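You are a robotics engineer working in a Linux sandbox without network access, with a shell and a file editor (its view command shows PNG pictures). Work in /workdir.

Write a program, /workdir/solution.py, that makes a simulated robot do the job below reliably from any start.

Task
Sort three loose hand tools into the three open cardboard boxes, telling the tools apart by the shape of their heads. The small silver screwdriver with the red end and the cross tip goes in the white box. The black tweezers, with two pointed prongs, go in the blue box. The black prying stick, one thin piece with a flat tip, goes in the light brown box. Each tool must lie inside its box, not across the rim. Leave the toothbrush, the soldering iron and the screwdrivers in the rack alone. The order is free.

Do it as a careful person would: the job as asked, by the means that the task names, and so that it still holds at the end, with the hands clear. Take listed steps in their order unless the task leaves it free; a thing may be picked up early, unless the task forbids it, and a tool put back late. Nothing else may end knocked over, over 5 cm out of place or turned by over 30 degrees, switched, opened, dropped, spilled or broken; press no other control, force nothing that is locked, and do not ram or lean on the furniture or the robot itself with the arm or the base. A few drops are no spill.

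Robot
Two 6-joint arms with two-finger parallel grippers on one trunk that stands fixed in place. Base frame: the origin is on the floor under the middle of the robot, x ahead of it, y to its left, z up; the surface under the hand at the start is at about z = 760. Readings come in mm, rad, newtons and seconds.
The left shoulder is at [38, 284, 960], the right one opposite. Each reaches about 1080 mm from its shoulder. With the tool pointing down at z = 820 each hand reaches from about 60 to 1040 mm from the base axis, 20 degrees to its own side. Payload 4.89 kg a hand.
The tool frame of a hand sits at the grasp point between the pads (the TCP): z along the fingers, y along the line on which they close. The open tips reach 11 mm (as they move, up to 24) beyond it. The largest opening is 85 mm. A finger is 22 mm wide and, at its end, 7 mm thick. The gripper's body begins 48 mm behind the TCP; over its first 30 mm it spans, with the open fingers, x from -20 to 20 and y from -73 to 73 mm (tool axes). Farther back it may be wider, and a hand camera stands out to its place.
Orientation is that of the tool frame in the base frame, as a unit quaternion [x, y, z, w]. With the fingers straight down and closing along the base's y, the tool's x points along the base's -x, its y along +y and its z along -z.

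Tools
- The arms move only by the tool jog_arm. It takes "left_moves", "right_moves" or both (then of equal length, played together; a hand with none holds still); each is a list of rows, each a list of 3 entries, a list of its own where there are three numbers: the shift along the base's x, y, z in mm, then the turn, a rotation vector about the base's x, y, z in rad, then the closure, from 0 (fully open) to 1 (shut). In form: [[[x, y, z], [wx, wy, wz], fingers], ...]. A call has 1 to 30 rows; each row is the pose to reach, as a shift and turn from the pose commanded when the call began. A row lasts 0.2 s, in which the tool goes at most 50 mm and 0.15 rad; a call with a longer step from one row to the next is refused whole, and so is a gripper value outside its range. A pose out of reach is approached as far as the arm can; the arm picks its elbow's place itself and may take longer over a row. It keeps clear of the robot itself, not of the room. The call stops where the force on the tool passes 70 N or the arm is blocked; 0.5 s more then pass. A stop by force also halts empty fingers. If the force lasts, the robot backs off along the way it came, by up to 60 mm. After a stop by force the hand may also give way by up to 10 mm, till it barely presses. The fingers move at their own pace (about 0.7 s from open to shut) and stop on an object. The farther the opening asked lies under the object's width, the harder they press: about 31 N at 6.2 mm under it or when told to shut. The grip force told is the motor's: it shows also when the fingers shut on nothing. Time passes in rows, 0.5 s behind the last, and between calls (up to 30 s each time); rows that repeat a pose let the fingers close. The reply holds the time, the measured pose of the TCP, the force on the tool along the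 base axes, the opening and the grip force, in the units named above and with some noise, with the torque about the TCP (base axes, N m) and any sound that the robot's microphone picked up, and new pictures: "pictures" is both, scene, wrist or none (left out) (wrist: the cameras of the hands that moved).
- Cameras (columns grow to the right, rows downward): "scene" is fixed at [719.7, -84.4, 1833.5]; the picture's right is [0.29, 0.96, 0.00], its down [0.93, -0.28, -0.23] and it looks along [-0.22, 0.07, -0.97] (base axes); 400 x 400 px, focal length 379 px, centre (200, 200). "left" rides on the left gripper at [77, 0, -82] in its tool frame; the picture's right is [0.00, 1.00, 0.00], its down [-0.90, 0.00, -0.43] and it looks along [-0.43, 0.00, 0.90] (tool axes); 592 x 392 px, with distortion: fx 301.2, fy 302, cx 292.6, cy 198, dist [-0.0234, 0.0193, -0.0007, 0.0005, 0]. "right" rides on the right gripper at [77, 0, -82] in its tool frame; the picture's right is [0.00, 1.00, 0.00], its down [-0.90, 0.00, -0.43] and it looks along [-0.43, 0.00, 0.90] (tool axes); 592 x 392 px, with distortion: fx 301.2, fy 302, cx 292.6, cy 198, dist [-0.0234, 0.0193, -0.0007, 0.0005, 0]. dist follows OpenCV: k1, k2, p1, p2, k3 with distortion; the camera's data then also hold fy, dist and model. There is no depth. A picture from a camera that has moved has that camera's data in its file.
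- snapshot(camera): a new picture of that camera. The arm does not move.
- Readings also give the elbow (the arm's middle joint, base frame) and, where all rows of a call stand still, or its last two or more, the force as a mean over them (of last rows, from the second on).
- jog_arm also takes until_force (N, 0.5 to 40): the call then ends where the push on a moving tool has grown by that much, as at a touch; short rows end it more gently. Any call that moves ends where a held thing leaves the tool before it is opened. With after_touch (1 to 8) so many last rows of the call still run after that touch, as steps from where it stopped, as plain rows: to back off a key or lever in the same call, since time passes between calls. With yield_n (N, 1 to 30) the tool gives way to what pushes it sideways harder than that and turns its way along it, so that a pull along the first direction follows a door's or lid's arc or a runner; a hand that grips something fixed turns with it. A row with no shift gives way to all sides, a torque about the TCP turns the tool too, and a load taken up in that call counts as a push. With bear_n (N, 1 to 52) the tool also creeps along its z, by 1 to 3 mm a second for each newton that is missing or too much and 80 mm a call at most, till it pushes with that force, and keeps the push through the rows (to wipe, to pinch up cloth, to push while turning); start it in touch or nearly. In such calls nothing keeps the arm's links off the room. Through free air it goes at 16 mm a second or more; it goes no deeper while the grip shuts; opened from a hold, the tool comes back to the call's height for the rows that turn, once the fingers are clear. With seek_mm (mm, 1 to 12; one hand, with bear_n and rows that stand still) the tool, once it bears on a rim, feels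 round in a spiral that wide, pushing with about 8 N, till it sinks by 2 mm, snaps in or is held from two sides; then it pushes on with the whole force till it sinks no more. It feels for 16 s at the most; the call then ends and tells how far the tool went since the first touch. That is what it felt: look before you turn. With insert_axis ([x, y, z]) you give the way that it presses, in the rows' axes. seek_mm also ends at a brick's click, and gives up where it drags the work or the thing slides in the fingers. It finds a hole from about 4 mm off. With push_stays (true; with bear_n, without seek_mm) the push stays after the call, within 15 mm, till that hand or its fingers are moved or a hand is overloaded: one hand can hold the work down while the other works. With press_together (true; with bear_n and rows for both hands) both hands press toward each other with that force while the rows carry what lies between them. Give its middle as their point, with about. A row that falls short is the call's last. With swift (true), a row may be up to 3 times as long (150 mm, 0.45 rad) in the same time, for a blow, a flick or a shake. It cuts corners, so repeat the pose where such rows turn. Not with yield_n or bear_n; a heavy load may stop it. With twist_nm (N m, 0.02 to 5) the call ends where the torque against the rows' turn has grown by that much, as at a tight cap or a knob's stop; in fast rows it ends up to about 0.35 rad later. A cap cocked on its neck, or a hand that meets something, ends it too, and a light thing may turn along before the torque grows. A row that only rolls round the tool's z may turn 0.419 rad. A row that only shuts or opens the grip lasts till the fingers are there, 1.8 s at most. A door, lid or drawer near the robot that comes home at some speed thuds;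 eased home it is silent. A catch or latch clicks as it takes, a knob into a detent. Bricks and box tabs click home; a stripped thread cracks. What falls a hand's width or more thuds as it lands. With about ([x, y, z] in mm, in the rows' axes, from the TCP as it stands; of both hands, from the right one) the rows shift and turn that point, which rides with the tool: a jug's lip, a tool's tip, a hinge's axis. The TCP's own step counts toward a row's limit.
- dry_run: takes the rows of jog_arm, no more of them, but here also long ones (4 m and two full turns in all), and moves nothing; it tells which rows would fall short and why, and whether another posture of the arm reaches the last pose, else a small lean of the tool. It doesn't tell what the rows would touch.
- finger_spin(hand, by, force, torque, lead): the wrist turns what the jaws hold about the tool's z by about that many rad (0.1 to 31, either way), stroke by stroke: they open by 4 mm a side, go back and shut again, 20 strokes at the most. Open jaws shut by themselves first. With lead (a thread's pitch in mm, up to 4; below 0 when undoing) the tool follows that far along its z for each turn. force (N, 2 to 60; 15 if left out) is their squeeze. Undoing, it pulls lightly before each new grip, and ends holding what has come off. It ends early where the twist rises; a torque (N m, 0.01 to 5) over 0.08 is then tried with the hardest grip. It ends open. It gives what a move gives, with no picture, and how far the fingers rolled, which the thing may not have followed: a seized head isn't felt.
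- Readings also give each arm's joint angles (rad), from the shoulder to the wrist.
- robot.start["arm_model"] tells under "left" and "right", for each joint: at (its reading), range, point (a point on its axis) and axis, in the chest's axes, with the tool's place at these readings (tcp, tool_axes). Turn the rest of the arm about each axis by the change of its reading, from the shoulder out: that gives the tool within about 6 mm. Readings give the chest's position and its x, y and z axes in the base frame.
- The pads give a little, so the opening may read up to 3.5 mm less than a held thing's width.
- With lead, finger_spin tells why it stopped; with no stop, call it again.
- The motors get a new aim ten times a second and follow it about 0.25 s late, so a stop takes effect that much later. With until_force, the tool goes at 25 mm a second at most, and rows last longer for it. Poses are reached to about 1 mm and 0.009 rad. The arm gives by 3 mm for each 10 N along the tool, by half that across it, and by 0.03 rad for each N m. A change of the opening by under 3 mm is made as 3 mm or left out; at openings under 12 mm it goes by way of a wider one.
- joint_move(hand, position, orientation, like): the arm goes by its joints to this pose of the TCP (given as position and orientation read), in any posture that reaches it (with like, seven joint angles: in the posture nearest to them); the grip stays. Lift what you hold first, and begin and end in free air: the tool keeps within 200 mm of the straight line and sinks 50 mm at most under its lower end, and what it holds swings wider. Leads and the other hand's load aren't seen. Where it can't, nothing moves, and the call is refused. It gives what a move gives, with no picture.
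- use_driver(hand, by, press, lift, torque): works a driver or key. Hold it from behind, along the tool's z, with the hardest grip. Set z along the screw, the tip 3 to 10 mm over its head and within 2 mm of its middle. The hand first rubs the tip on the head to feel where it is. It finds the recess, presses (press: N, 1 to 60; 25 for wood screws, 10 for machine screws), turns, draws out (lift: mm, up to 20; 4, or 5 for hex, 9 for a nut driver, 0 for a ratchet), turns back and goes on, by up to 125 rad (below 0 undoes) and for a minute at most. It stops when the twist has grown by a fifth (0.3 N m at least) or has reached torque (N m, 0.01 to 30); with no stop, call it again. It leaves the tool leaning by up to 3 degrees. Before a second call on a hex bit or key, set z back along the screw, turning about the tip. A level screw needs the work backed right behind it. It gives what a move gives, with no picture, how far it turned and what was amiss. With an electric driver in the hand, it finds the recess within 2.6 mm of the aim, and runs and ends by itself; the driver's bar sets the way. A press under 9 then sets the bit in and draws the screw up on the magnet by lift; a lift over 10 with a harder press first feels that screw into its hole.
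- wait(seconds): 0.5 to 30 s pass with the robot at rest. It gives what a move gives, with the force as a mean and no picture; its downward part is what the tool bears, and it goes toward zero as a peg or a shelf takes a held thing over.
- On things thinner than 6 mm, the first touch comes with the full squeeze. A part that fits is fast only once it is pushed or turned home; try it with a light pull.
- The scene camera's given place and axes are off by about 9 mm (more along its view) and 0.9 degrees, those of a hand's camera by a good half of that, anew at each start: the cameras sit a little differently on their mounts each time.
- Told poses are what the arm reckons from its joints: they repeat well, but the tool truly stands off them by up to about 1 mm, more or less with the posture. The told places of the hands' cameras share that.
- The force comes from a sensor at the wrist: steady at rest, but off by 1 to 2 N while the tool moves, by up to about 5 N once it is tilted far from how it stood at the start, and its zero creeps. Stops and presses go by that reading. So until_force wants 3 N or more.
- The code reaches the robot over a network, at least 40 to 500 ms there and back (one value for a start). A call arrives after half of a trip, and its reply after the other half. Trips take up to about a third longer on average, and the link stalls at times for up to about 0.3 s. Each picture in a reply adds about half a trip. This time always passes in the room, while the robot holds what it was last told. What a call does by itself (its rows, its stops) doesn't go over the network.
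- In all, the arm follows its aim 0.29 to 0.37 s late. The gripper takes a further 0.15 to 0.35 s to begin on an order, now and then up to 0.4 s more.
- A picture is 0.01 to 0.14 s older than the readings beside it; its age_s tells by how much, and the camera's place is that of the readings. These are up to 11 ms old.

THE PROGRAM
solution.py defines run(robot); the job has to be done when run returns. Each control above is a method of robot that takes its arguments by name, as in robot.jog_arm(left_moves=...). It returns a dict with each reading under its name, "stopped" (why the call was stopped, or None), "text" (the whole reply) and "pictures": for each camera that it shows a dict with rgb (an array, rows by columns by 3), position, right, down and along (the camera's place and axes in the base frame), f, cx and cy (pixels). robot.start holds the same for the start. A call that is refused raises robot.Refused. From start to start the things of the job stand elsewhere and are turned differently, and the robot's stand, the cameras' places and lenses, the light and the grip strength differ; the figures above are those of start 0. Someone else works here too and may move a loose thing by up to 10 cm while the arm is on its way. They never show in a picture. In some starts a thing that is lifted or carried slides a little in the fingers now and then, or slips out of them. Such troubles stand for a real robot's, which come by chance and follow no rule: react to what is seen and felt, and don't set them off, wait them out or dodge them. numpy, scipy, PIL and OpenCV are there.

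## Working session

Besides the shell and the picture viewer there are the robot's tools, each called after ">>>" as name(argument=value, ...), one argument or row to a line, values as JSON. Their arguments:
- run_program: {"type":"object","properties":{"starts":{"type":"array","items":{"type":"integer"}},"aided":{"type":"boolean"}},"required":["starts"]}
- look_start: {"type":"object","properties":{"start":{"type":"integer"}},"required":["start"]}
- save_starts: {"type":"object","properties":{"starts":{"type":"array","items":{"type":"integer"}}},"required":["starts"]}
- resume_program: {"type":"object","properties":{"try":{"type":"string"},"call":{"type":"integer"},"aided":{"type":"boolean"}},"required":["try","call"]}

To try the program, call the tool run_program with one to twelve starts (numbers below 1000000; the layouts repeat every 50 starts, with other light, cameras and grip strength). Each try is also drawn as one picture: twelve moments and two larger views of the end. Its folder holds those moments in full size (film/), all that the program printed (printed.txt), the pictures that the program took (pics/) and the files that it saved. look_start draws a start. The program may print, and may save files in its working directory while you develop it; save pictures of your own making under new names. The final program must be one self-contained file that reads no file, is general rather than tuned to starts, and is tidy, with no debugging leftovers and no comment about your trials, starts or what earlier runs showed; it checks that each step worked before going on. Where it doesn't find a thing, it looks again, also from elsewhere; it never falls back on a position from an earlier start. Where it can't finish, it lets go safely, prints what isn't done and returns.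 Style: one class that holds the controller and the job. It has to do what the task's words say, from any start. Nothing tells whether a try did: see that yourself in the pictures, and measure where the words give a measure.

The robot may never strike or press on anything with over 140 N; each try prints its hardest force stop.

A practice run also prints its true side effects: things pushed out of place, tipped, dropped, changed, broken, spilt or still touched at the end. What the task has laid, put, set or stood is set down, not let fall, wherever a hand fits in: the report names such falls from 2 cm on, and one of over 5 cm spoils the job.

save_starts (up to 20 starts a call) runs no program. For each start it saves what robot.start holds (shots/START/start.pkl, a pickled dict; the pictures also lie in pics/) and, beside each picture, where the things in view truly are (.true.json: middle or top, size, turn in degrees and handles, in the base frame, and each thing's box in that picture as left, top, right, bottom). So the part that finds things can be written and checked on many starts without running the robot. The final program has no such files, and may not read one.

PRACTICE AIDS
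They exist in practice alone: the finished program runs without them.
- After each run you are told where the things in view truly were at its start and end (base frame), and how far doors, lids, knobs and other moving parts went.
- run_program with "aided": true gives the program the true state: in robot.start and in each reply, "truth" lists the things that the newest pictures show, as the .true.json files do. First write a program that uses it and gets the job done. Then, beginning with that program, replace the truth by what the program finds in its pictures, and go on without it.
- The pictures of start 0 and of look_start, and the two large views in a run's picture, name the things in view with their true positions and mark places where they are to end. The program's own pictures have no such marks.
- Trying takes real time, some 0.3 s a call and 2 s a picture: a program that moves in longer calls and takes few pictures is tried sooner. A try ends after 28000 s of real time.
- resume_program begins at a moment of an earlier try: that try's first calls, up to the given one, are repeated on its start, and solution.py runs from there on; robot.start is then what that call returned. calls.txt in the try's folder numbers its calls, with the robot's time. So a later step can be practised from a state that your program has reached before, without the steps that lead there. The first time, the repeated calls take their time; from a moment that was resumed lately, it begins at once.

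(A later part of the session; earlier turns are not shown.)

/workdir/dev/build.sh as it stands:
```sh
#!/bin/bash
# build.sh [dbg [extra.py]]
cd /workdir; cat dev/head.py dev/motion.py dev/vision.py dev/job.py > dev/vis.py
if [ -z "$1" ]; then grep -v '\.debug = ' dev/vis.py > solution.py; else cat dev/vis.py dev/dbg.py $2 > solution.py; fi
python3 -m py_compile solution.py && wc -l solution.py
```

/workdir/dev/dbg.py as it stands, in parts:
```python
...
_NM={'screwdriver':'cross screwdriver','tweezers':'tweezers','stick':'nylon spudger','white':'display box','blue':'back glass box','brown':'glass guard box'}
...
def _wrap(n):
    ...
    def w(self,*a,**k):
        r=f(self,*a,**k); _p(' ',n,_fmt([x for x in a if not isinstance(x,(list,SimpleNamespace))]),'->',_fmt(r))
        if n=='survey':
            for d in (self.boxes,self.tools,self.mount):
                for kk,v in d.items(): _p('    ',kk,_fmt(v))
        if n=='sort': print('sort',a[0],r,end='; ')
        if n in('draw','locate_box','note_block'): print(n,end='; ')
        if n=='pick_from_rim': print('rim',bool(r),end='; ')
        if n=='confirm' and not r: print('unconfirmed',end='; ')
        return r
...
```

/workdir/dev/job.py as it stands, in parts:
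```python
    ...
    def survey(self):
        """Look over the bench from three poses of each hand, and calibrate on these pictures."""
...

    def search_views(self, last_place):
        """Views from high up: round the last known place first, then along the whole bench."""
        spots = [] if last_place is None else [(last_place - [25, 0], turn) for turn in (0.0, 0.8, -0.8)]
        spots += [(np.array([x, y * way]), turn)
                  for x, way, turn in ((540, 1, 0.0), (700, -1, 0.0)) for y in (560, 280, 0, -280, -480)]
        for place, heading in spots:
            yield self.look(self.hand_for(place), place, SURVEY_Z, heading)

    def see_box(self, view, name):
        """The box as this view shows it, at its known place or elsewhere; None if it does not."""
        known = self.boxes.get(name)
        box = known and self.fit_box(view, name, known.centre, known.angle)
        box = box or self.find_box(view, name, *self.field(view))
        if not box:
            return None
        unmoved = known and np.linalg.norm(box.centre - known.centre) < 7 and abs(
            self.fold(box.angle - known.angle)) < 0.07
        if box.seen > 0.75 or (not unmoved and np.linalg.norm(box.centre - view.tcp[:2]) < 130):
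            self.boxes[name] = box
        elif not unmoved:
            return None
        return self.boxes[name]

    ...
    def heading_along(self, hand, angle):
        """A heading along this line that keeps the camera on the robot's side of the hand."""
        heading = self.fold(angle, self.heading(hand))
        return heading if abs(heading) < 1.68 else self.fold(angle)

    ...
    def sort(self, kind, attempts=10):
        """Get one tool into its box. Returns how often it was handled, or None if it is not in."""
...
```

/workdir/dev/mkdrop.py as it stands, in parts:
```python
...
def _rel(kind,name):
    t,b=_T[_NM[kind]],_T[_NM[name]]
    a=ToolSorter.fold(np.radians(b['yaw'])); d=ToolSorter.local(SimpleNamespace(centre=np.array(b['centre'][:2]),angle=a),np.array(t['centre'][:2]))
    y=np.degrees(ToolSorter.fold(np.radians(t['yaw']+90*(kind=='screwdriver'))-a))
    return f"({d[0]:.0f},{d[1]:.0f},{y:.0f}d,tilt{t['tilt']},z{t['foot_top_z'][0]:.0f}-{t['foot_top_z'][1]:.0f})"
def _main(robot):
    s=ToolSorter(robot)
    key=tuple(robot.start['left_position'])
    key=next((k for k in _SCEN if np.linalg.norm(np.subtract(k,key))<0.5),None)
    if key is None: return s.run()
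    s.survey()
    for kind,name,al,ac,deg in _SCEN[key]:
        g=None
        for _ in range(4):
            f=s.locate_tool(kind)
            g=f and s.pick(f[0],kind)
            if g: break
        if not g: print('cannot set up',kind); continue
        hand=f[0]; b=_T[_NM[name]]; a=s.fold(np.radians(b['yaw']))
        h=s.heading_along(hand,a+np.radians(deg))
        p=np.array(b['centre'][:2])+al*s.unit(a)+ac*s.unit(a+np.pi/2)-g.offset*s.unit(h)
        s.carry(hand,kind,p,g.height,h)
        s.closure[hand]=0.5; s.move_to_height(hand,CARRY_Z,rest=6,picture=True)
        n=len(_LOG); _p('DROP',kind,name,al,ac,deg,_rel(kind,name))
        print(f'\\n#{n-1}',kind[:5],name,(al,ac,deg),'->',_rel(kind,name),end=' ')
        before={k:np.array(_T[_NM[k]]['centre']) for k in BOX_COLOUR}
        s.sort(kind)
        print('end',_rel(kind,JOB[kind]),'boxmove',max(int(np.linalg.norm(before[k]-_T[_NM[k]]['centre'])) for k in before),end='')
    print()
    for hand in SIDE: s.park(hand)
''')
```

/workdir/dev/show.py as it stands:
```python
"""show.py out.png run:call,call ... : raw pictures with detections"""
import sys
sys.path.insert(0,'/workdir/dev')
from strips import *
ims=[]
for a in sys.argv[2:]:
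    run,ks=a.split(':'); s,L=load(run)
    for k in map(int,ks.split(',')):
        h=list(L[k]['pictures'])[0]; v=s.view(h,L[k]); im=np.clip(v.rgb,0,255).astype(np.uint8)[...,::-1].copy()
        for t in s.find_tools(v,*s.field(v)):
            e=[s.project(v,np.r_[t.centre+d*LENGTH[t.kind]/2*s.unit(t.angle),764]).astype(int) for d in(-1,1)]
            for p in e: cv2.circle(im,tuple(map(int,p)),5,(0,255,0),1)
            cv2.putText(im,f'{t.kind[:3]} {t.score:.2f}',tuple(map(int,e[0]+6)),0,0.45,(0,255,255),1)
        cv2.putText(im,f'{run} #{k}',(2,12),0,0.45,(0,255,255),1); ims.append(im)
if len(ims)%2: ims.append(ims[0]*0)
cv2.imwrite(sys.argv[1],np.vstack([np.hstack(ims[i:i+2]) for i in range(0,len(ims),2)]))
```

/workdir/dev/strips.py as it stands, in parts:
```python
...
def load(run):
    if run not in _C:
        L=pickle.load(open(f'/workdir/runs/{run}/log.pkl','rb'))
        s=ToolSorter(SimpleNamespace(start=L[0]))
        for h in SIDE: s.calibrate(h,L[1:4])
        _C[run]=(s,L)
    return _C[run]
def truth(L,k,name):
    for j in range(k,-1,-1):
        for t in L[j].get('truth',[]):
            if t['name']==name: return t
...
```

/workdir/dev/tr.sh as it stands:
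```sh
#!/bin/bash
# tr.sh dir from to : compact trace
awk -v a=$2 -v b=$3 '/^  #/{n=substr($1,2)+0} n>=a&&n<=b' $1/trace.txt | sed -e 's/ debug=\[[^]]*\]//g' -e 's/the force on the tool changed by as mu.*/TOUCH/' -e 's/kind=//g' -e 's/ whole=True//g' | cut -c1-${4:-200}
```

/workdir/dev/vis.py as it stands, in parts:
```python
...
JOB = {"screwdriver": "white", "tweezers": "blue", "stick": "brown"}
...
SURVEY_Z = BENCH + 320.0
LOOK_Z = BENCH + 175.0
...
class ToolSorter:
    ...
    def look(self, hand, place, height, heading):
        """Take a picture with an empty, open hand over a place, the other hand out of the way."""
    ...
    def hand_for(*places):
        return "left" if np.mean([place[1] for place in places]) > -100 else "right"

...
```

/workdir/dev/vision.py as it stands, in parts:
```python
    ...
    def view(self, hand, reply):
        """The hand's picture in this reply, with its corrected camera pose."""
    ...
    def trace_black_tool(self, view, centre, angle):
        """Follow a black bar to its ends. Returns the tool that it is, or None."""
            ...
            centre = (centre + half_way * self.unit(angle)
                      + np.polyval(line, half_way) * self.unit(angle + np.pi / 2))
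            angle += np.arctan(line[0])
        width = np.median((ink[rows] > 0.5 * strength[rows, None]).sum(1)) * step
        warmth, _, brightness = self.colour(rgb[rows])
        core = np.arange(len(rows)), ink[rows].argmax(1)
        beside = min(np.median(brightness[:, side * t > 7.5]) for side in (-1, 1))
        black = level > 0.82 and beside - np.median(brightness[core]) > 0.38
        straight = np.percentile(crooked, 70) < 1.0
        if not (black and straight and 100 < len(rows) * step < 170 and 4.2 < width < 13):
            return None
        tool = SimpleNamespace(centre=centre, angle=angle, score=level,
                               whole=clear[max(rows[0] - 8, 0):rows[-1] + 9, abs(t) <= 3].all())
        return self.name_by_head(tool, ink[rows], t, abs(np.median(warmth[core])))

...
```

>>> run_program(
  starts=[2,3,9,25,23],
  aided=true,
)

```text
start 2: the program ran to its end; ended at 762 s after 270 calls; force stops 0; side effects: none; picture: runs/008_start2/film.png
truly, at the start (base frame, mm): cross screwdriver middle [624.0, -342.0, 766.0], turned 90.0 degrees; display box middle [640.0, -200.0, 772.0], turned -180.0 degrees; tweezers middle [555.0, 327.0, 763.0], turned -130.0 degrees; back glass box middle [640.0, -50.0, 772.0], turned -180.0 degrees; nylon spudger middle [665.0, 435.0, 762.0], turned -174.0 degrees; glass guard box middle [599.0, 118.0, 772.0], turned 80.0 degrees; three-wing screwdriver middle [797.0, 172.0, 822.0], turned 90.0 degrees; flat screwdriver middle [797.0, 148.0, 822.0], turned 90.0 degrees; bottle cap middle [860.0, 265.0, 872.0], turned 30.0 degrees; star screwdriver middle [797.0, 124.0, 822.0], turned 90.0 degrees; bottle cap middle [890.0, 345.0, 892.0], turned 30.0 degrees; screwdriver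 rack middle [795.0, 135.0, 794.0], turned 90.0 degrees; alcohol refill bottle middle [860.0, 265.0, 817.0], turned 30.0 degrees; tweezers leg middle [553.0, 332.0, 763.0], turned to -0.0 degrees (shut 0.0, open 5.0); bit case lid middle [831.0, -265.0, 780.0], turned to -0.0 degrees (shut 0.0, open 110.0); solder reel middle [810.0, -370.0, 774.0], turned 110.0 degrees
truly, at the end (base frame, mm): cross screwdriver middle [624.0, -342.0, 766.0], turned 90.0 degrees; display box middle [640.0, -200.0, 772.0], turned -180.0 degrees; tweezers middle [650.0, 106.0, 763.0], turned -99.0 degrees; back glass box middle [640.0, -52.0, 772.0], turned -180.0 degrees; nylon spudger middle [665.0, 435.0, 762.0], turned -174.0 degrees; glass guard box middle [598.0, 118.0, 772.0], turned 80.0 degrees; soldering iron middle [805.0, 433.0, 798.0], turned 90.0 degrees; bottle cap middle [890.0, 345.0, 892.0], turned 30.0 degrees; bottle cap middle [860.0, 265.0, 872.0], turned 30.0 degrees; solder reel middle [810.0, -370.0, 774.0], turned 110.0 degrees; iron rest middle [805.0, 460.0, 781.0], turned 90.0 degrees; three-wing screwdriver middle [797.0, 172.0, 822.0], turned 90.0 degrees; flat screwdriver middle [797.0, 148.0, 822.0], turned 90.0 degrees; bit case lid middle [831.0, -265.0, 780.0], turned to -0.0 degrees (shut 0.0, open 110.0); distilled water bottle middle [890.0, 345.0, 827.0], turned 30.0 degrees; alcohol refill bottle middle [860.0, 265.0, 817.0], turned 30.0 degrees
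truly, parts that move: tweezers leg turns from 0 (shut) to 5 (open) degrees: -0 at the start, -0 to 5.2 on the way, -0 at the end; bit case lid turns from 0 (shut) to 110 (open) degrees: -0 at the start, -0 to -0 on the way, -0 at the end; soldering dial turns from 0 (shut) to 180 (open) degrees: 0 at the start, 0 to 0 on the way, 0 at the end; focus knob turns from -180 (shut) to 180 (open) degrees: -2.5 at the start, -2.5 to -2.5 on the way, -2.5 at the end; soldering station button slides from 0 (shut) to 2 (open) mm: -0 at the start, -0 to -0 on the way, -0 at the end; bottle side slides from 0 (shut) to 5 (open) mm: -0 at the start, -0 to -0 on the way, -0 at the end

#13 tweez brown (0, 0, 90) -> (-2,-1,89d,tilt1,z783-792) sort tweezers 1; end (-3,1,-1d,tilt0,z764-771) boxmove 2
#37 tweez brown (0, -56, 0) -> (-3,-53,1d,tilt180,z760-767) sort tweezers None; end (10,158,81d,tilt180,z760-767) boxmove 0cannot set up tweezers
cannot set up tweezers
cannot set up tweezers
cannot set up tweezers

start 3: the program ran to its end; ended at 421 s after 157 calls; force stops 0; side effects: none; picture: runs/008_start3/film.png
truly, at the start (base frame, mm): cross screwdriver middle [674.0, -292.0, 766.0], turned 90.0 degrees; display box middle [642.0, -154.0, 772.0], turned 120.0 degrees; tweezers middle [670.0, 467.0, 763.0], turned -61.0 degrees; back glass box middle [674.0, 21.0, 772.0], turned -4.0 degrees; nylon spudger middle [674.0, 334.0, 762.0], turned 163.0 degrees; glass guard box middle [690.0, 150.0, 772.0], turned -180.0 degrees; three-wing screwdriver middle [847.0, 222.0, 822.0], turned 90.0 degrees; flat screwdriver middle [847.0, 198.0, 822.0], turned 90.0 degrees; bottle cap middle [910.0, 315.0, 872.0], turned 30.0 degrees; star screwdriver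 middle [847.0, 174.0, 822.0], turned 90.0 degrees; tweezers leg middle [665.0, 467.0, 763.0], turned to -0.0 degrees (shut 0.0, open 5.0); bottle cap middle [940.0, 395.0, 892.0], turned 30.0 degrees; screwdriver rack middle [845.0, 185.0, 794.0], turned 90.0 degrees; alcohol refill bottle middle [910.0, 315.0, 817.0], turned 30.0 degrees; soldering iron middle [855.0, 483.0, 798.0], turned 90.0 degrees; distilled water bottle middle [940.0, 395.0, 827.0], turned 30.0 degrees
truly, at the end (base frame, mm): cross screwdriver middle [674.0, -292.0, 766.0], turned 90.0 degrees; display box middle [642.0, -154.0, 772.0], turned 120.0 degrees; tweezers middle [670.0, 467.0, 763.0], turned -61.0 degrees; back glass box middle [674.0, 21.0, 772.0], turned -4.0 degrees; nylon spudger middle [693.0, 179.0, 766.0], turned -171.0 degrees; glass guard box middle [690.0, 151.0, 772.0], turned -180.0 degrees; tweezers leg middle [665.0, 467.0, 763.0], turned to -0.0 degrees (shut 0.0, open 5.0); bottle cap middle [910.0, 315.0, 872.0], turned 30.0 degrees; three-wing screwdriver middle [847.0, 222.0, 822.0], turned 90.0 degrees; soldering iron middle [855.0, 483.0, 798.0], turned 90.0 degrees; bottle cap middle [940.0, 395.0, 892.0], turned 30.0 degrees; flat screwdriver middle [847.0, 198.0, 822.0], turned 90.0 degrees; solder reel middle [860.0, -320.0, 774.0], turned 110.0 degrees; star screwdriver middle [847.0, 174.0, 822.0], turned 90.0 degrees; iron rest middle [855.0, 510.0, 781.0], turned 90.0 degrees
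truly, parts that move: tweezers leg turns from 0 (shut) to 5 (open) degrees: -0 at the start, -0 to -0 on the way, -0 at the end; bit case lid turns from 0 (shut) to 110 (open) degrees: -0 at the start, -0 to -0 on the way, -0 at the end

#14 stick brown (0, 47, 25) -> (3,47,25d,tilt0,z785-790) rim True; sort stick 1; end (4,1,1d,tilt0,z764-769) boxmove 0
#37 stick brown (0, 0, 90) -> (0,1,-90d,tilt0,z785-790) sort stick 1; end (4,1,1d,tilt0,z764-769) boxmove 0
#63 stick brown (0, 30, 50) -> (1,30,49d,tilt17,z764-801) unconfirmed; sort stick 2; end (5,0,0d,tilt0,z764-769) boxmove 1
#92 stick brown (0, 47, 2) -> (1,47,2d,tilt0,z785-790) rim True; sort stick 1; end (5,-1,0d,tilt0,z764-769) boxmove 0
#113 stick brown (-10, 50, -12) -> (-6,66,2d,tilt90,z760-766) rim False; draw; sort stick 2; end (3,1,0d,tilt90,z764-770) boxmove 0
#153 stick brown (0, 40, 12) -> (3,28,9d,tilt0,z764-769) sort stick 0; end (3,28,9d,tilt0,z764-769) boxmove 0

start 9: the program ran to its end; ended at 322 s after 114 calls; force stops 0; side effects: none; picture: runs/008_start9/film.png
truly, at the start (base frame, mm): cross screwdriver middle [674.0, -342.0, 766.0], turned 90.0 degrees; display box middle [630.0, -174.0, 772.0], turned -177.0 degrees; tweezers middle [673.0, 310.0, 763.0], turned 10.0 degrees; back glass box middle [690.0, -50.0, 772.0], turned -180.0 degrees; nylon spudger middle [701.0, 245.0, 762.0], turned -1.0 degrees; glass guard box middle [683.0, 133.0, 772.0], turned -17.0 degrees; three-wing screwdriver middle [847.0, 172.0, 822.0], turned 90.0 degrees; flat screwdriver middle [847.0, 148.0, 822.0], turned 90.0 degrees; star screwdriver middle [847.0, 124.0, 822.0], turned 90.0 degrees; bottle cap middle [910.0, 265.0, 872.0], turned 30.0 degrees; tweezers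 leg middle [671.0, 305.0, 763.0], turned to -0.0 degrees (shut 0.0, open 5.0); screwdriver rack middle [845.0, 135.0, 794.0], turned 90.0 degrees; bottle cap middle [940.0, 345.0, 892.0], turned 30.0 degrees; alcohol refill bottle middle [910.0, 265.0, 817.0], turned 30.0 degrees; distilled water bottle middle [940.0, 345.0, 827.0], turned 30.0 degrees; soldering iron middle [855.0, 433.0, 798.0], turned 90.0 degrees
truly, at the end (base frame, mm): cross screwdriver middle [624.0, -174.0, 770.0], turned -87.0 degrees; display box middle [632.0, -176.0, 772.0], turned -176.0 degrees; tweezers middle [673.0, 310.0, 763.0], turned 10.0 degrees; back glass box middle [690.0, -50.0, 772.0], turned -180.0 degrees; nylon spudger middle [701.0, 245.0, 762.0], turned -1.0 degrees; glass guard box middle [683.0, 133.0, 772.0], turned -17.0 degrees; tweezers leg middle [671.0, 305.0, 763.0], turned to -0.0 degrees (shut 0.0, open 5.0); soldering iron middle [855.0, 433.0, 798.0], turned 90.0 degrees; bottle cap middle [940.0, 345.0, 892.0], turned 30.0 degrees; bottle cap middle [910.0, 265.0, 872.0], turned 30.0 degrees; solder reel middle [860.0, -370.0, 774.0], turned 110.0 degrees; iron rest middle [855.0, 460.0, 781.0], turned 90.0 degrees; three-wing screwdriver middle [847.0, 172.0, 822.0], turned 90.0 degrees
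truly, parts that move: tweezers leg turns from 0 (shut) to 5 (open) degrees: -0 at the start, -0 to -0 on the way, -0 at the end; bit case lid turns from 0 (shut) to 110 (open) degrees: -0 at the start, -0 to -0 on the way, -0 at the end; bottle side slides from 0 (shut) to 5 (open) mm: -0 at the start, -0 to -0 on the way, -0 at the end

#13 screw white (0, -47, 20) -> (-15,25,10d,tilt91,z760-780) sort screwdriver 0; end (-15,25,10d,tilt91,z760-780) boxmove 0rim False; draw; 
#38 screw white (0, -57, 0) -> (2,-59,3d,tilt91,z758-775) rim False; draw; sort screwdriver 2; end (-5,3,-1d,tilt91,z761-780) boxmove 1
#74 screw white (0, -50, -10) -> (-23,-121,-13d,tilt91,z756-776) sort screwdriver 1; end (-6,2,1d,tilt91,z761-780) boxmove 0
#98 screw white (30, -47, -30) -> (-19,-158,-26d,tilt91,z757-776) sort screwdriver 1; end (-8,3,-1d,tilt91,z760-780) boxmove 0

start 25: the program ran to its end; ended at 153 s after 53 calls; force stops 0; side effects: none; picture: runs/008_start25/film.png
truly, at the start (base frame, mm): cross screwdriver middle [574.0, -392.0, 766.0], turned 90.0 degrees; display box middle [504.0, -256.0, 772.0], turned 90.0 degrees; tweezers middle [686.0, 417.0, 763.0], turned 75.0 degrees; back glass box middle [590.0, -100.0, 772.0], turned -180.0 degrees; nylon spudger middle [606.0, 406.0, 762.0], turned -84.0 degrees; glass guard box middle [578.0, 91.0, 772.0], turned -8.0 degrees; three-wing screwdriver middle [747.0, 122.0, 822.0], turned 90.0 degrees; flat screwdriver middle [747.0, 98.0, 822.0], turned 90.0 degrees; bit case lid middle [781.0, -315.0, 780.0], turned to -0.0 degrees (shut 0.0, open 110.0); star screwdriver middle [747.0, 74.0, 822.0], turned 90.0 degrees; bottle cap middle [810.0, 215.0, 872.0], turned 30.0 degrees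; bit case middle [780.0, -315.0, 769.0], turned 90.0 degrees; solder reel middle [760.0, -420.0, 774.0], turned 110.0 degrees; customer phone middle [785.0, -195.0, 764.0], turned 92.0 degrees; jar lid middle [875.0, -290.0, 832.0], turned 100.0 degrees; bottle cap middle [840.0, 295.0, 892.0], turned 30.0 degrees
truly, at the end (base frame, mm): cross screwdriver middle [503.0, -264.0, 770.0], turned 178.0 degrees; display box middle [504.0, -256.0, 772.0], turned 89.0 degrees; tweezers middle [590.0, -97.0, 767.0], turned 0.0 degrees; back glass box middle [590.0, -100.0, 772.0], turned 180.0 degrees; nylon spudger middle [576.0, 92.0, 766.0], turned -9.0 degrees; glass guard box middle [578.0, 91.0, 772.0], turned -8.0 degrees; soldering iron middle [755.0, 383.0, 798.0], turned 90.0 degrees; bottle cap middle [840.0, 295.0, 892.0], turned 30.0 degrees; solder reel middle [760.0, -420.0, 774.0], turned 110.0 degrees; iron rest middle [755.0, 410.0, 781.0], turned 90.0 degrees; bottle cap middle [810.0, 215.0, 872.0], turned 30.0 degrees; bit case lid middle [781.0, -315.0, 780.0], turned to -0.0 degrees (shut 0.0, open 110.0); bit case middle [780.0, -315.0, 769.0], turned 90.0 degrees; distilled water bottle middle [840.0, 295.0, 827.0], turned 30.0 degrees; jar lid middle [875.0, -290.0, 832.0], turned 100.0 degrees; three-wing screwdriver middle [747.0, 122.0, 822.0], turned 90.0 degrees
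truly, parts that move: bit case lid turns from 0 (shut) to 110 (open) degrees: -0 at the start, -0 to -0 on the way, -0 at the end; tweezers leg turns from 0 (shut) to 5 (open) degrees: -0 at the start, -0 to 5.1 on the way, -0 at the end; soldering dial turns from 0 (shut) to 180 (open) degrees: 0 at the start, 0 to 0 on the way, 0 at the end
sort screwdriver 1; sort tweezers 1; sort stick 1; sort screwdriver 0; sort tweezers 0; sort stick 0; Done: the screwdriver in the white box
Done: the tweezers in the blue box
Done: the stick in the brown box

start 23: the program ran to its end; ended at 150 s after 57 calls; force stops 0; side effects: none; picture: runs/008_start23/film.png
truly, at the start (base frame, mm): cross screwdriver middle [574.0, -292.0, 766.0], turned 90.0 degrees; display box middle [590.0, -150.0, 772.0], turned -180.0 degrees; tweezers middle [496.0, 297.0, 763.0], turned -100.0 degrees; back glass box middle [590.0, 0.0, 772.0], turned -180.0 degrees; nylon spudger middle [699.0, 398.0, 762.0], turned -11.0 degrees; glass guard box middle [590.0, 150.0, 772.0], turned -180.0 degrees; solder reel middle [760.0, -320.0, 774.0], turned 110.0 degrees; bit case lid middle [781.0, -215.0, 780.0], turned to -0.0 degrees (shut 0.0, open 110.0); bit case middle [780.0, -215.0, 769.0], turned 90.0 degrees; jar lid middle [875.0, -190.0, 832.0], turned 100.0 degrees; bottle cap middle [810.0, 315.0, 872.0], turned 30.0 degrees; waste solvent jar middle [875.0, -190.0, 797.0], turned 100.0 degrees; three-wing screwdriver middle [747.0, 222.0, 822.0], turned 90.0 degrees; bottle cap middle [840.0, 395.0, 892.0], turned 30.0 degrees; flat screwdriver middle [747.0, 198.0, 822.0], turned 90.0 degrees; customer phone middle [785.0, -95.0, 764.0], turned 92.0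 degrees
truly, at the end (base frame, mm): cross screwdriver middle [582.0, -150.0, 770.0], turned 90.0 degrees; display box middle [590.0, -150.0, 772.0], turned -180.0 degrees; tweezers middle [589.0, -4.0, 767.0], turned -179.0 degrees; back glass box middle [590.0, 0.0, 772.0], turned 180.0 degrees; nylon spudger middle [594.0, 150.0, 766.0], turned -1.0 degrees; glass guard box middle [590.0, 150.0, 772.0], turned 180.0 degrees; bottle cap middle [810.0, 315.0, 872.0], turned 30.0 degrees; bottle cap middle [840.0, 395.0, 892.0], turned 30.0 degrees; three-wing screwdriver middle [747.0, 222.0, 822.0], turned 90.0 degrees; soldering iron middle [755.0, 483.0, 798.0], turned 90.0 degrees; flat screwdriver middle [747.0, 198.0, 822.0], turned 90.0 degrees; solder reel middle [760.0, -320.0, 774.0], turned 110.0 degrees; alcohol refill bottle middle [810.0, 315.0, 817.0], turned 30.0 degrees; star screwdriver middle [747.0, 174.0, 822.0], turned 90.0 degrees; iron rest middle [755.0, 510.0, 781.0], turned 90.0 degrees; distilled water bottle middle [840.0, 395.0, 827.0], turned 30.0 degrees
truly, parts that move: bit case lid turns from 0 (shut) to 110 (open) degrees: -0 at the start, -0 to -0 on the way, -0 at the end; tweezers leg turns from 0 (shut) to 5 (open) degrees: -0 at the start, -0 to 5.1 on the way, -0 at the end
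sort screwdriver 1; sort tweezers 1; note_block; sort stick 2; sort screwdriver 0; sort tweezers 0; sort stick 0; Done: the screwdriver in the white box
Done: the tweezers in the blue box
Done: the stick in the brown box
```

```bash
cd /workdir && dev/tr.sh runs/008_start23 33 44 170 | grep -v "see_box\|rise"; dev/tr.sh runs/008_start2 39 42 170; python3 dev/show.py /tmp/a.png 008_start2:39,40 008_start23:34,35 2>&1 | tail -1
```

```text
  #33 pick left 93.2 [698.1, 397.9, 832.1] w 30.4 pic 
       truth nylon spudger [699.0, 398.0, 762.0] -11.0 0 [760.0, 765.0]
  find_tools [[698.7,398.1],[15,15]] -> [<centre=[697.4,397.9] angle=2.93 score=1.07 stick>]
  confirm [] -> True
  plan_grasp [] -> <place=[698.6,397.7] along=0.00 spare=45.0 opening=22.0 merit=11.0>
  #34 pick left 94.8 [698.6, 397.3, 827.0] w 22.4  
  #35 pick left 97.7 [699.5, 397.8, 788.9] w 22.4  (left hand): TOUCH
  note_block [[698.6,397.7]] -> None
  pick [left,stick] -> None
  #37 inspect left 101.7 [699.0, 397.4, 934.7] w 85.2 pic 
       truth nylon spudger [636.0, 399.0, 762.0] -11.0 0 [760.0, 765.0]
  find_tools [[699.0,397.4],[110,110]] -> [<centre=[645.4,397.5] angle=2.94 score=1.07 whole=False stick>]
  #38 inspect left 103.6 [645.5, 397.9, 935.5] w 85.2 pic 
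       truth nylon spudger [636.0, 399.0, 762.0] -11.0 0 [760.0, 765.0]
  find_tools [[645.5,397.9],[110,110]] -> [<centre=[636.0,399.1] angle=2.93 score=1.08 stick>]
  plan_grasp [] -> <place=[636.0,399.1] along=0.00 spare=45.0 opening=22.0 merit=11.0>
  #39 pick left 109.8 [635.7, 398.5, 831.3] w 30.0 pic 
       truth nylon spudger [636.0, 399.0, 762.0] -11.0 0 [760.0, 765.0]
  find_tools [[636.0,399.1],[15,15]] -> [<centre=[635.2,398.8] angle=2.93 score=1.02 stick>]
  confirm [] -> True
  plan_grasp [] -> <place=[636.0,398.7] along=0.00 spare=45.0 opening=22.0 merit=11.0>
  #40 pick left 111.2 [636.4, 399.4, 827.3] w 22.0  
  #41 pick left 114.4 [636.1, 398.4, 784.2] w 22.0  (left hand): TOUCH
  #42 pick left 115.5 [635.2, 398.5, 785.3] w 22.0  
  #43 set_fingers left 117.4 [635.3, 398.4, 785.4] w 6.0  
  #44 grip left 119.1 [635.2, 398.3, 826.8] w 6.0  
  pick [left,stick] -> <place=[636.0,398.7] along=0.00 spare=45.0 opening=22.0 merit=11.0 heading=-0.20 offset=0.00 height=827.0>
  #39 inspect left 97.9 [653.5, 108.0, 934.2] w 84.7 pic 
       truth tweezers [650.0, 106.0, 763.0] -99.0 180 [760.0, 767.0]
  find_tools [[653.5,108.0],[110,110]] -> []
  #40 search_views left 101.6 [629.3, 108.0, 1080.3] w 84.7 pic 
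       truth tweezers [650.0, 106.0, 763.0] -99.0 180 [760.0, 767.0]
  find_tools [[689.3,108.0],[170,330]] -> [<centre=[660.5,433.0] angle=0.11 score=1.79 stick>]
  #41 search_views left 104.4 [629.4, 108.0, 1080.2] w 84.7 pic 
       truth tweezers [650.0, 106.0, 763.0] -99.0 180 [760.0, 767.0]
  find_tools [[689.4,108.0],[170,330]] -> []
  #42 search_views left 108.4 [628.3, 107.9, 1080.0] w 84.7 pic 
       truth tweezers [650.0, 106.0, 763.0] -99.0 180 [760.0, 767.0]
  find_tools [[688.3,107.9],[170,330]] -> []
IndexError: list index out of range
```

```bash
cd /workdir && python3 dev/show.py /tmp/a.png 008_start2:39,40 && python3 dev/strips.py /tmp/b.png 008_start2:t:39,40,41,42 && python3 -c "
import cv2,numpy as np
a=cv2.imread('/tmp/a.png');b=cv2.imread('/tmp/b.png');b=cv2.resize(b,(a.shape[1],b.shape[0]*a.shape[1]//b.shape[1]));cv2.imwrite('/tmp/c.png',np.vstack([a,b]))"
```

```text
(no output)
```

View /tmp/c.png

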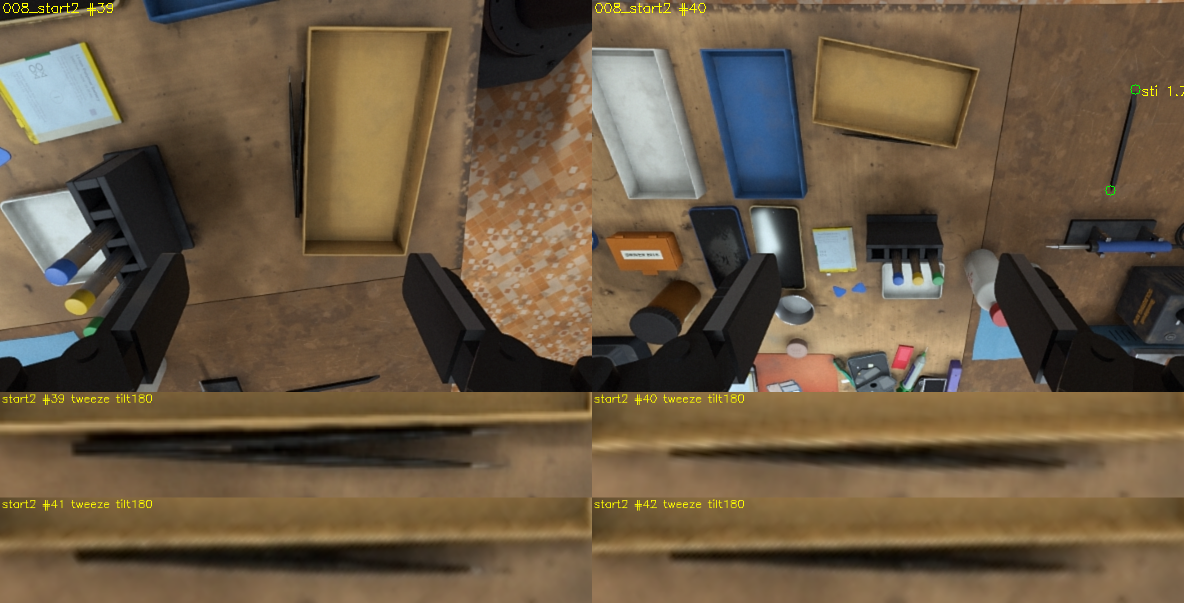

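```bash
cd /workdir && cat > dev/why.py <<'E'
"""why.py run:name:k,k : locals of trace_black_tool / name_by_head when started on the true line"""
import sys
sys.path.insert(0,'/workdir/dev')
from strips import *
def why(s,v,t):
    got={}
    def tr(f,e,a):
        if f.f_code.co_name in('trace_black_tool','name_by_head'):
            def loc(f,e,a):
                if e=='return': got[f.f_code.co_name]=dict(f.f_locals)
                return loc
            return loc
    sys.settrace(tr); r=s.trace_black_tool(v,np.array(t['centre'][:2]),np.radians(t['yaw'])); sys.settrace(None)
    g=got['trace_black_tool']; o=f"-> {r and r.kind} level {g['level']:.2f} len {len(g['rows'])/2}"
    if 'width' in g: o+=f" width {g['width']} crooked {np.percentile(g['crooked'],70):.2f} dark {g['beside']-np.median(g['brightness'][g['core']]):.2f}"
    if 'name_by_head' in got:
        h=got['name_by_head']; o+=f" forks {np.round(h['forks'],2)} tapers {np.round(h['tapers'],2)} tint {h['tint']:.2f}"
    return o
if __name__=='__main__':
  for a in sys.argv[1:]:
    run,name,ks=a.split(':'); s,L=load(run); name={'t':'tweezers','s':'nylon spudger'}[name]
    for k in map(int,ks.split(',')):
        h=list(L[k]['pictures'])[0]; print(run,k,why(s,s.view(h,L[k]),truth(L,k,name)))
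E
python3 dev/why.py 008_start2:t:39,40,41,42; dev/tr.sh runs/008_start3 65 70 170 | grep -v see_box
```

```text
008_start2 39 -> None level 2.05 len 121.5 width 7.5 crooked 1.05 dark 2.06
008_start2 40 -> None level 1.65 len 116.5 width 4.5 crooked 0.12 dark 1.36 forks [-0.89 -0.61] tapers [0.66 1.36] tint 0.76
008_start2 41 -> None level 1.84 len 117.0 width 6.0 crooked 0.11 dark 1.53 forks [-0.97 -0.46] tapers [0.67 1.44] tint 0.48
008_start2 42 -> None level 1.77 len 117.5 width 4.5 crooked 0.09 dark 1.47 forks [-0.92 -0.58] tapers [0.63 1.4 ] tint 0.75
  #65 inspect left 175.9 [689.5, 180.1, 934.7] w 85.3 pic 
       truth nylon spudger [691.0, 180.0, 783.0] -131.0 17 [764.0, 801.0]
  find_tools [[689.5,180.1],[110,110]] -> [<centre=[697.6,187.6] angle=0.86 score=1.39 stick>]
  plan_grasp [] -> <place=[680.9,167.7] along=-26.0 spare=11.9 opening=21.2 merit=8.40>
  #66 pick left 182.2 [697.9, 187.3, 832.6] w 30.0 pic 
       truth nylon spudger [691.0, 180.0, 783.0] -131.0 17 [764.0, 801.0]
  find_tools [[697.6,187.6],[15,15]] -> []
  confirm [] -> False
  pick [left,stick] -> None
  #67 rise left 184.6 [697.7, 187.3, 934.8] w 30.0  
  #68 inspect left 186.8 [698.2, 188.4, 934.8] w 85.3 pic 
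       truth nylon spudger [691.0, 180.0, 783.0] -131.0 17 [764.0, 801.0]
  find_tools [[698.2,188.4],[110,110]] -> [<centre=[697.1,186.7] angle=0.86 score=1.45 stick>]
  plan_grasp [] -> <place=[682.0,168.1] along=-24.0 spare=11.1 opening=20.7 merit=8.60>
  #69 pick left 193.2 [697.1, 186.0, 832.0] w 30.5 pic 
       truth nylon spudger [691.0, 180.0, 783.0] -131.0 17 [764.0, 801.0]
  find_tools [[697.1,186.7],[15,15]] -> []
  confirm [] -> True
  plan_grasp [] -> <place=[682.0,168.1] along=-24.0 spare=11.1 opening=20.7 merit=8.60>
  #70 pick left 196.0 [681.8, 168.2, 827.0] w 20.5  
```

```bash
cd /workdir && python3 - <<'E'
s=open('dev/vision.py').read()
s=s.replace("straight = np.percentile(crooked, 70) < 1.0","straight = np.percentile(crooked, 70) < 0.8 * level")
open('dev/vision.py','w').write(s)
s=open('dev/job.py').read()
a=s.index("    def search_views(self, last_place):"); b=s.index("    def see_box(")
s=s[:a]+'''    def search_views(self, last_place):
        """Views from high up: from all sides of the last known place, then along the whole bench."""
        spots = [] if last_place is None else [
            last_place + shift for shift in ([-25, 0], [60, 90], [60, -90], [130, 0])]
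        spots += [np.array([x, y * way]) for x, way in ((540, 1), (700, -1)) for y in (560, 280, 0, -280, -480)]
        for place in spots:
            yield self.look(self.hand_for(place), place, SURVEY_Z, 0.0)

'''+s[b:]
open('dev/job.py','w').write(s)

s=open('dev/mkdrop.py').read()
s=s.replace("""    s.survey()
    for kind""","""    s.survey()
    real=s.locate_tool; views=s.search_views
    s.search_views=lambda p: itertools.islice(views(p),4)
    def lt(kind):
        r=real(kind)
        if r: return r
        t=_T[_NM[kind]]; print(f'LOST#{len(_LOG)-1}',end='; ')
        tool=s.tools[kind]=SimpleNamespace(kind=kind,centre=np.array(t['centre'][:2]),angle=np.radians(t['yaw']-90*(kind=='screwdriver')),score=1,whole=True)
        hand=s.hand_for(tool.centre,s.boxes[JOB[kind]].centre); s.unconfirmed=tool
        return hand,s.look(hand,tool.centre,LOOK_Z,s.heading_along(hand,tool.angle))
    s.locate_tool=lt
    for kind""")
s=s.replace("""print(f'\\\\n#{n-1}',kind[:5],name,(al,ac,deg),'->',_rel(kind,name),end=' ')""","""print(f'\\\\n#{n-1}',kind[:2],name[:2],_rel(kind,name),end=' ')""")
s=s.replace("""        s.sort(kind)
        print('end',_rel(kind,JOB[kind]),'boxmove',max(int(np.linalg.norm(before[k]-_T[_NM[k]]['centre'])) for k in before),end='')""",
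"""        s.sort(kind)
        t=_T[_NM[kind]]; bm=max(int(np.linalg.norm(before[k]-_T[_NM[k]]['centre'])) for k in before)
        if np.linalg.norm(np.subtract(t['centre'],_T[_NM[JOB[kind]]]['centre'])[:2])>12 or t['centre'][2]>771.5: print('end',_rel(kind,JOB[kind]),end='')
        if bm>3: print(' boxmove',bm,end='')""")
s=s.replace("""f"({d[0]:.0f},{d[1]:.0f},{y:.0f}d,tilt{t['tilt']},z{t['foot_top_z'][0]:.0f}-{t['foot_top_z'][1]:.0f})\"""","""f"({d[0]:.0f},{d[1]:.0f},{y:.0f}d,t{t['tilt']},z{t['centre'][2]-760:.0f})\"""")
open('dev/mkdrop.py','w').write(s)
s=open('dev/dbg.py').read()
s=s.replace("print('sort',a[0],r,end='; ')","print('s',r,end='; ')")
open('dev/dbg.py','w').write(s)
E
cat > dev/scen.py <<'E'
import random
random.seed(1)
def rnd(kind,box,n):
    return [(kind,box,random.randint(-25,25),random.choice([-1,1])*random.choice([38,40,53,55,57,60,45]),round(random.gauss(0,6))) for _ in range(n)]
def mix(*l):
    return sum(l,[])
SCEN={5:mix(rnd('tweezers','brown',5),rnd('tweezers','blue',3)),
      7:mix(rnd('tweezers','blue',3),rnd('tweezers','brown',5)),
      8:mix(rnd('stick','brown',5),rnd('tweezers','brown',3)),
      12:mix(rnd('screwdriver','white',4),rnd('stick','brown',2),rnd('tweezers','blue',3))}
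E
python3 dev/mkdrop.py && dev/build.sh dbg dev/extra.py
```

```text
1041 solution.py
```

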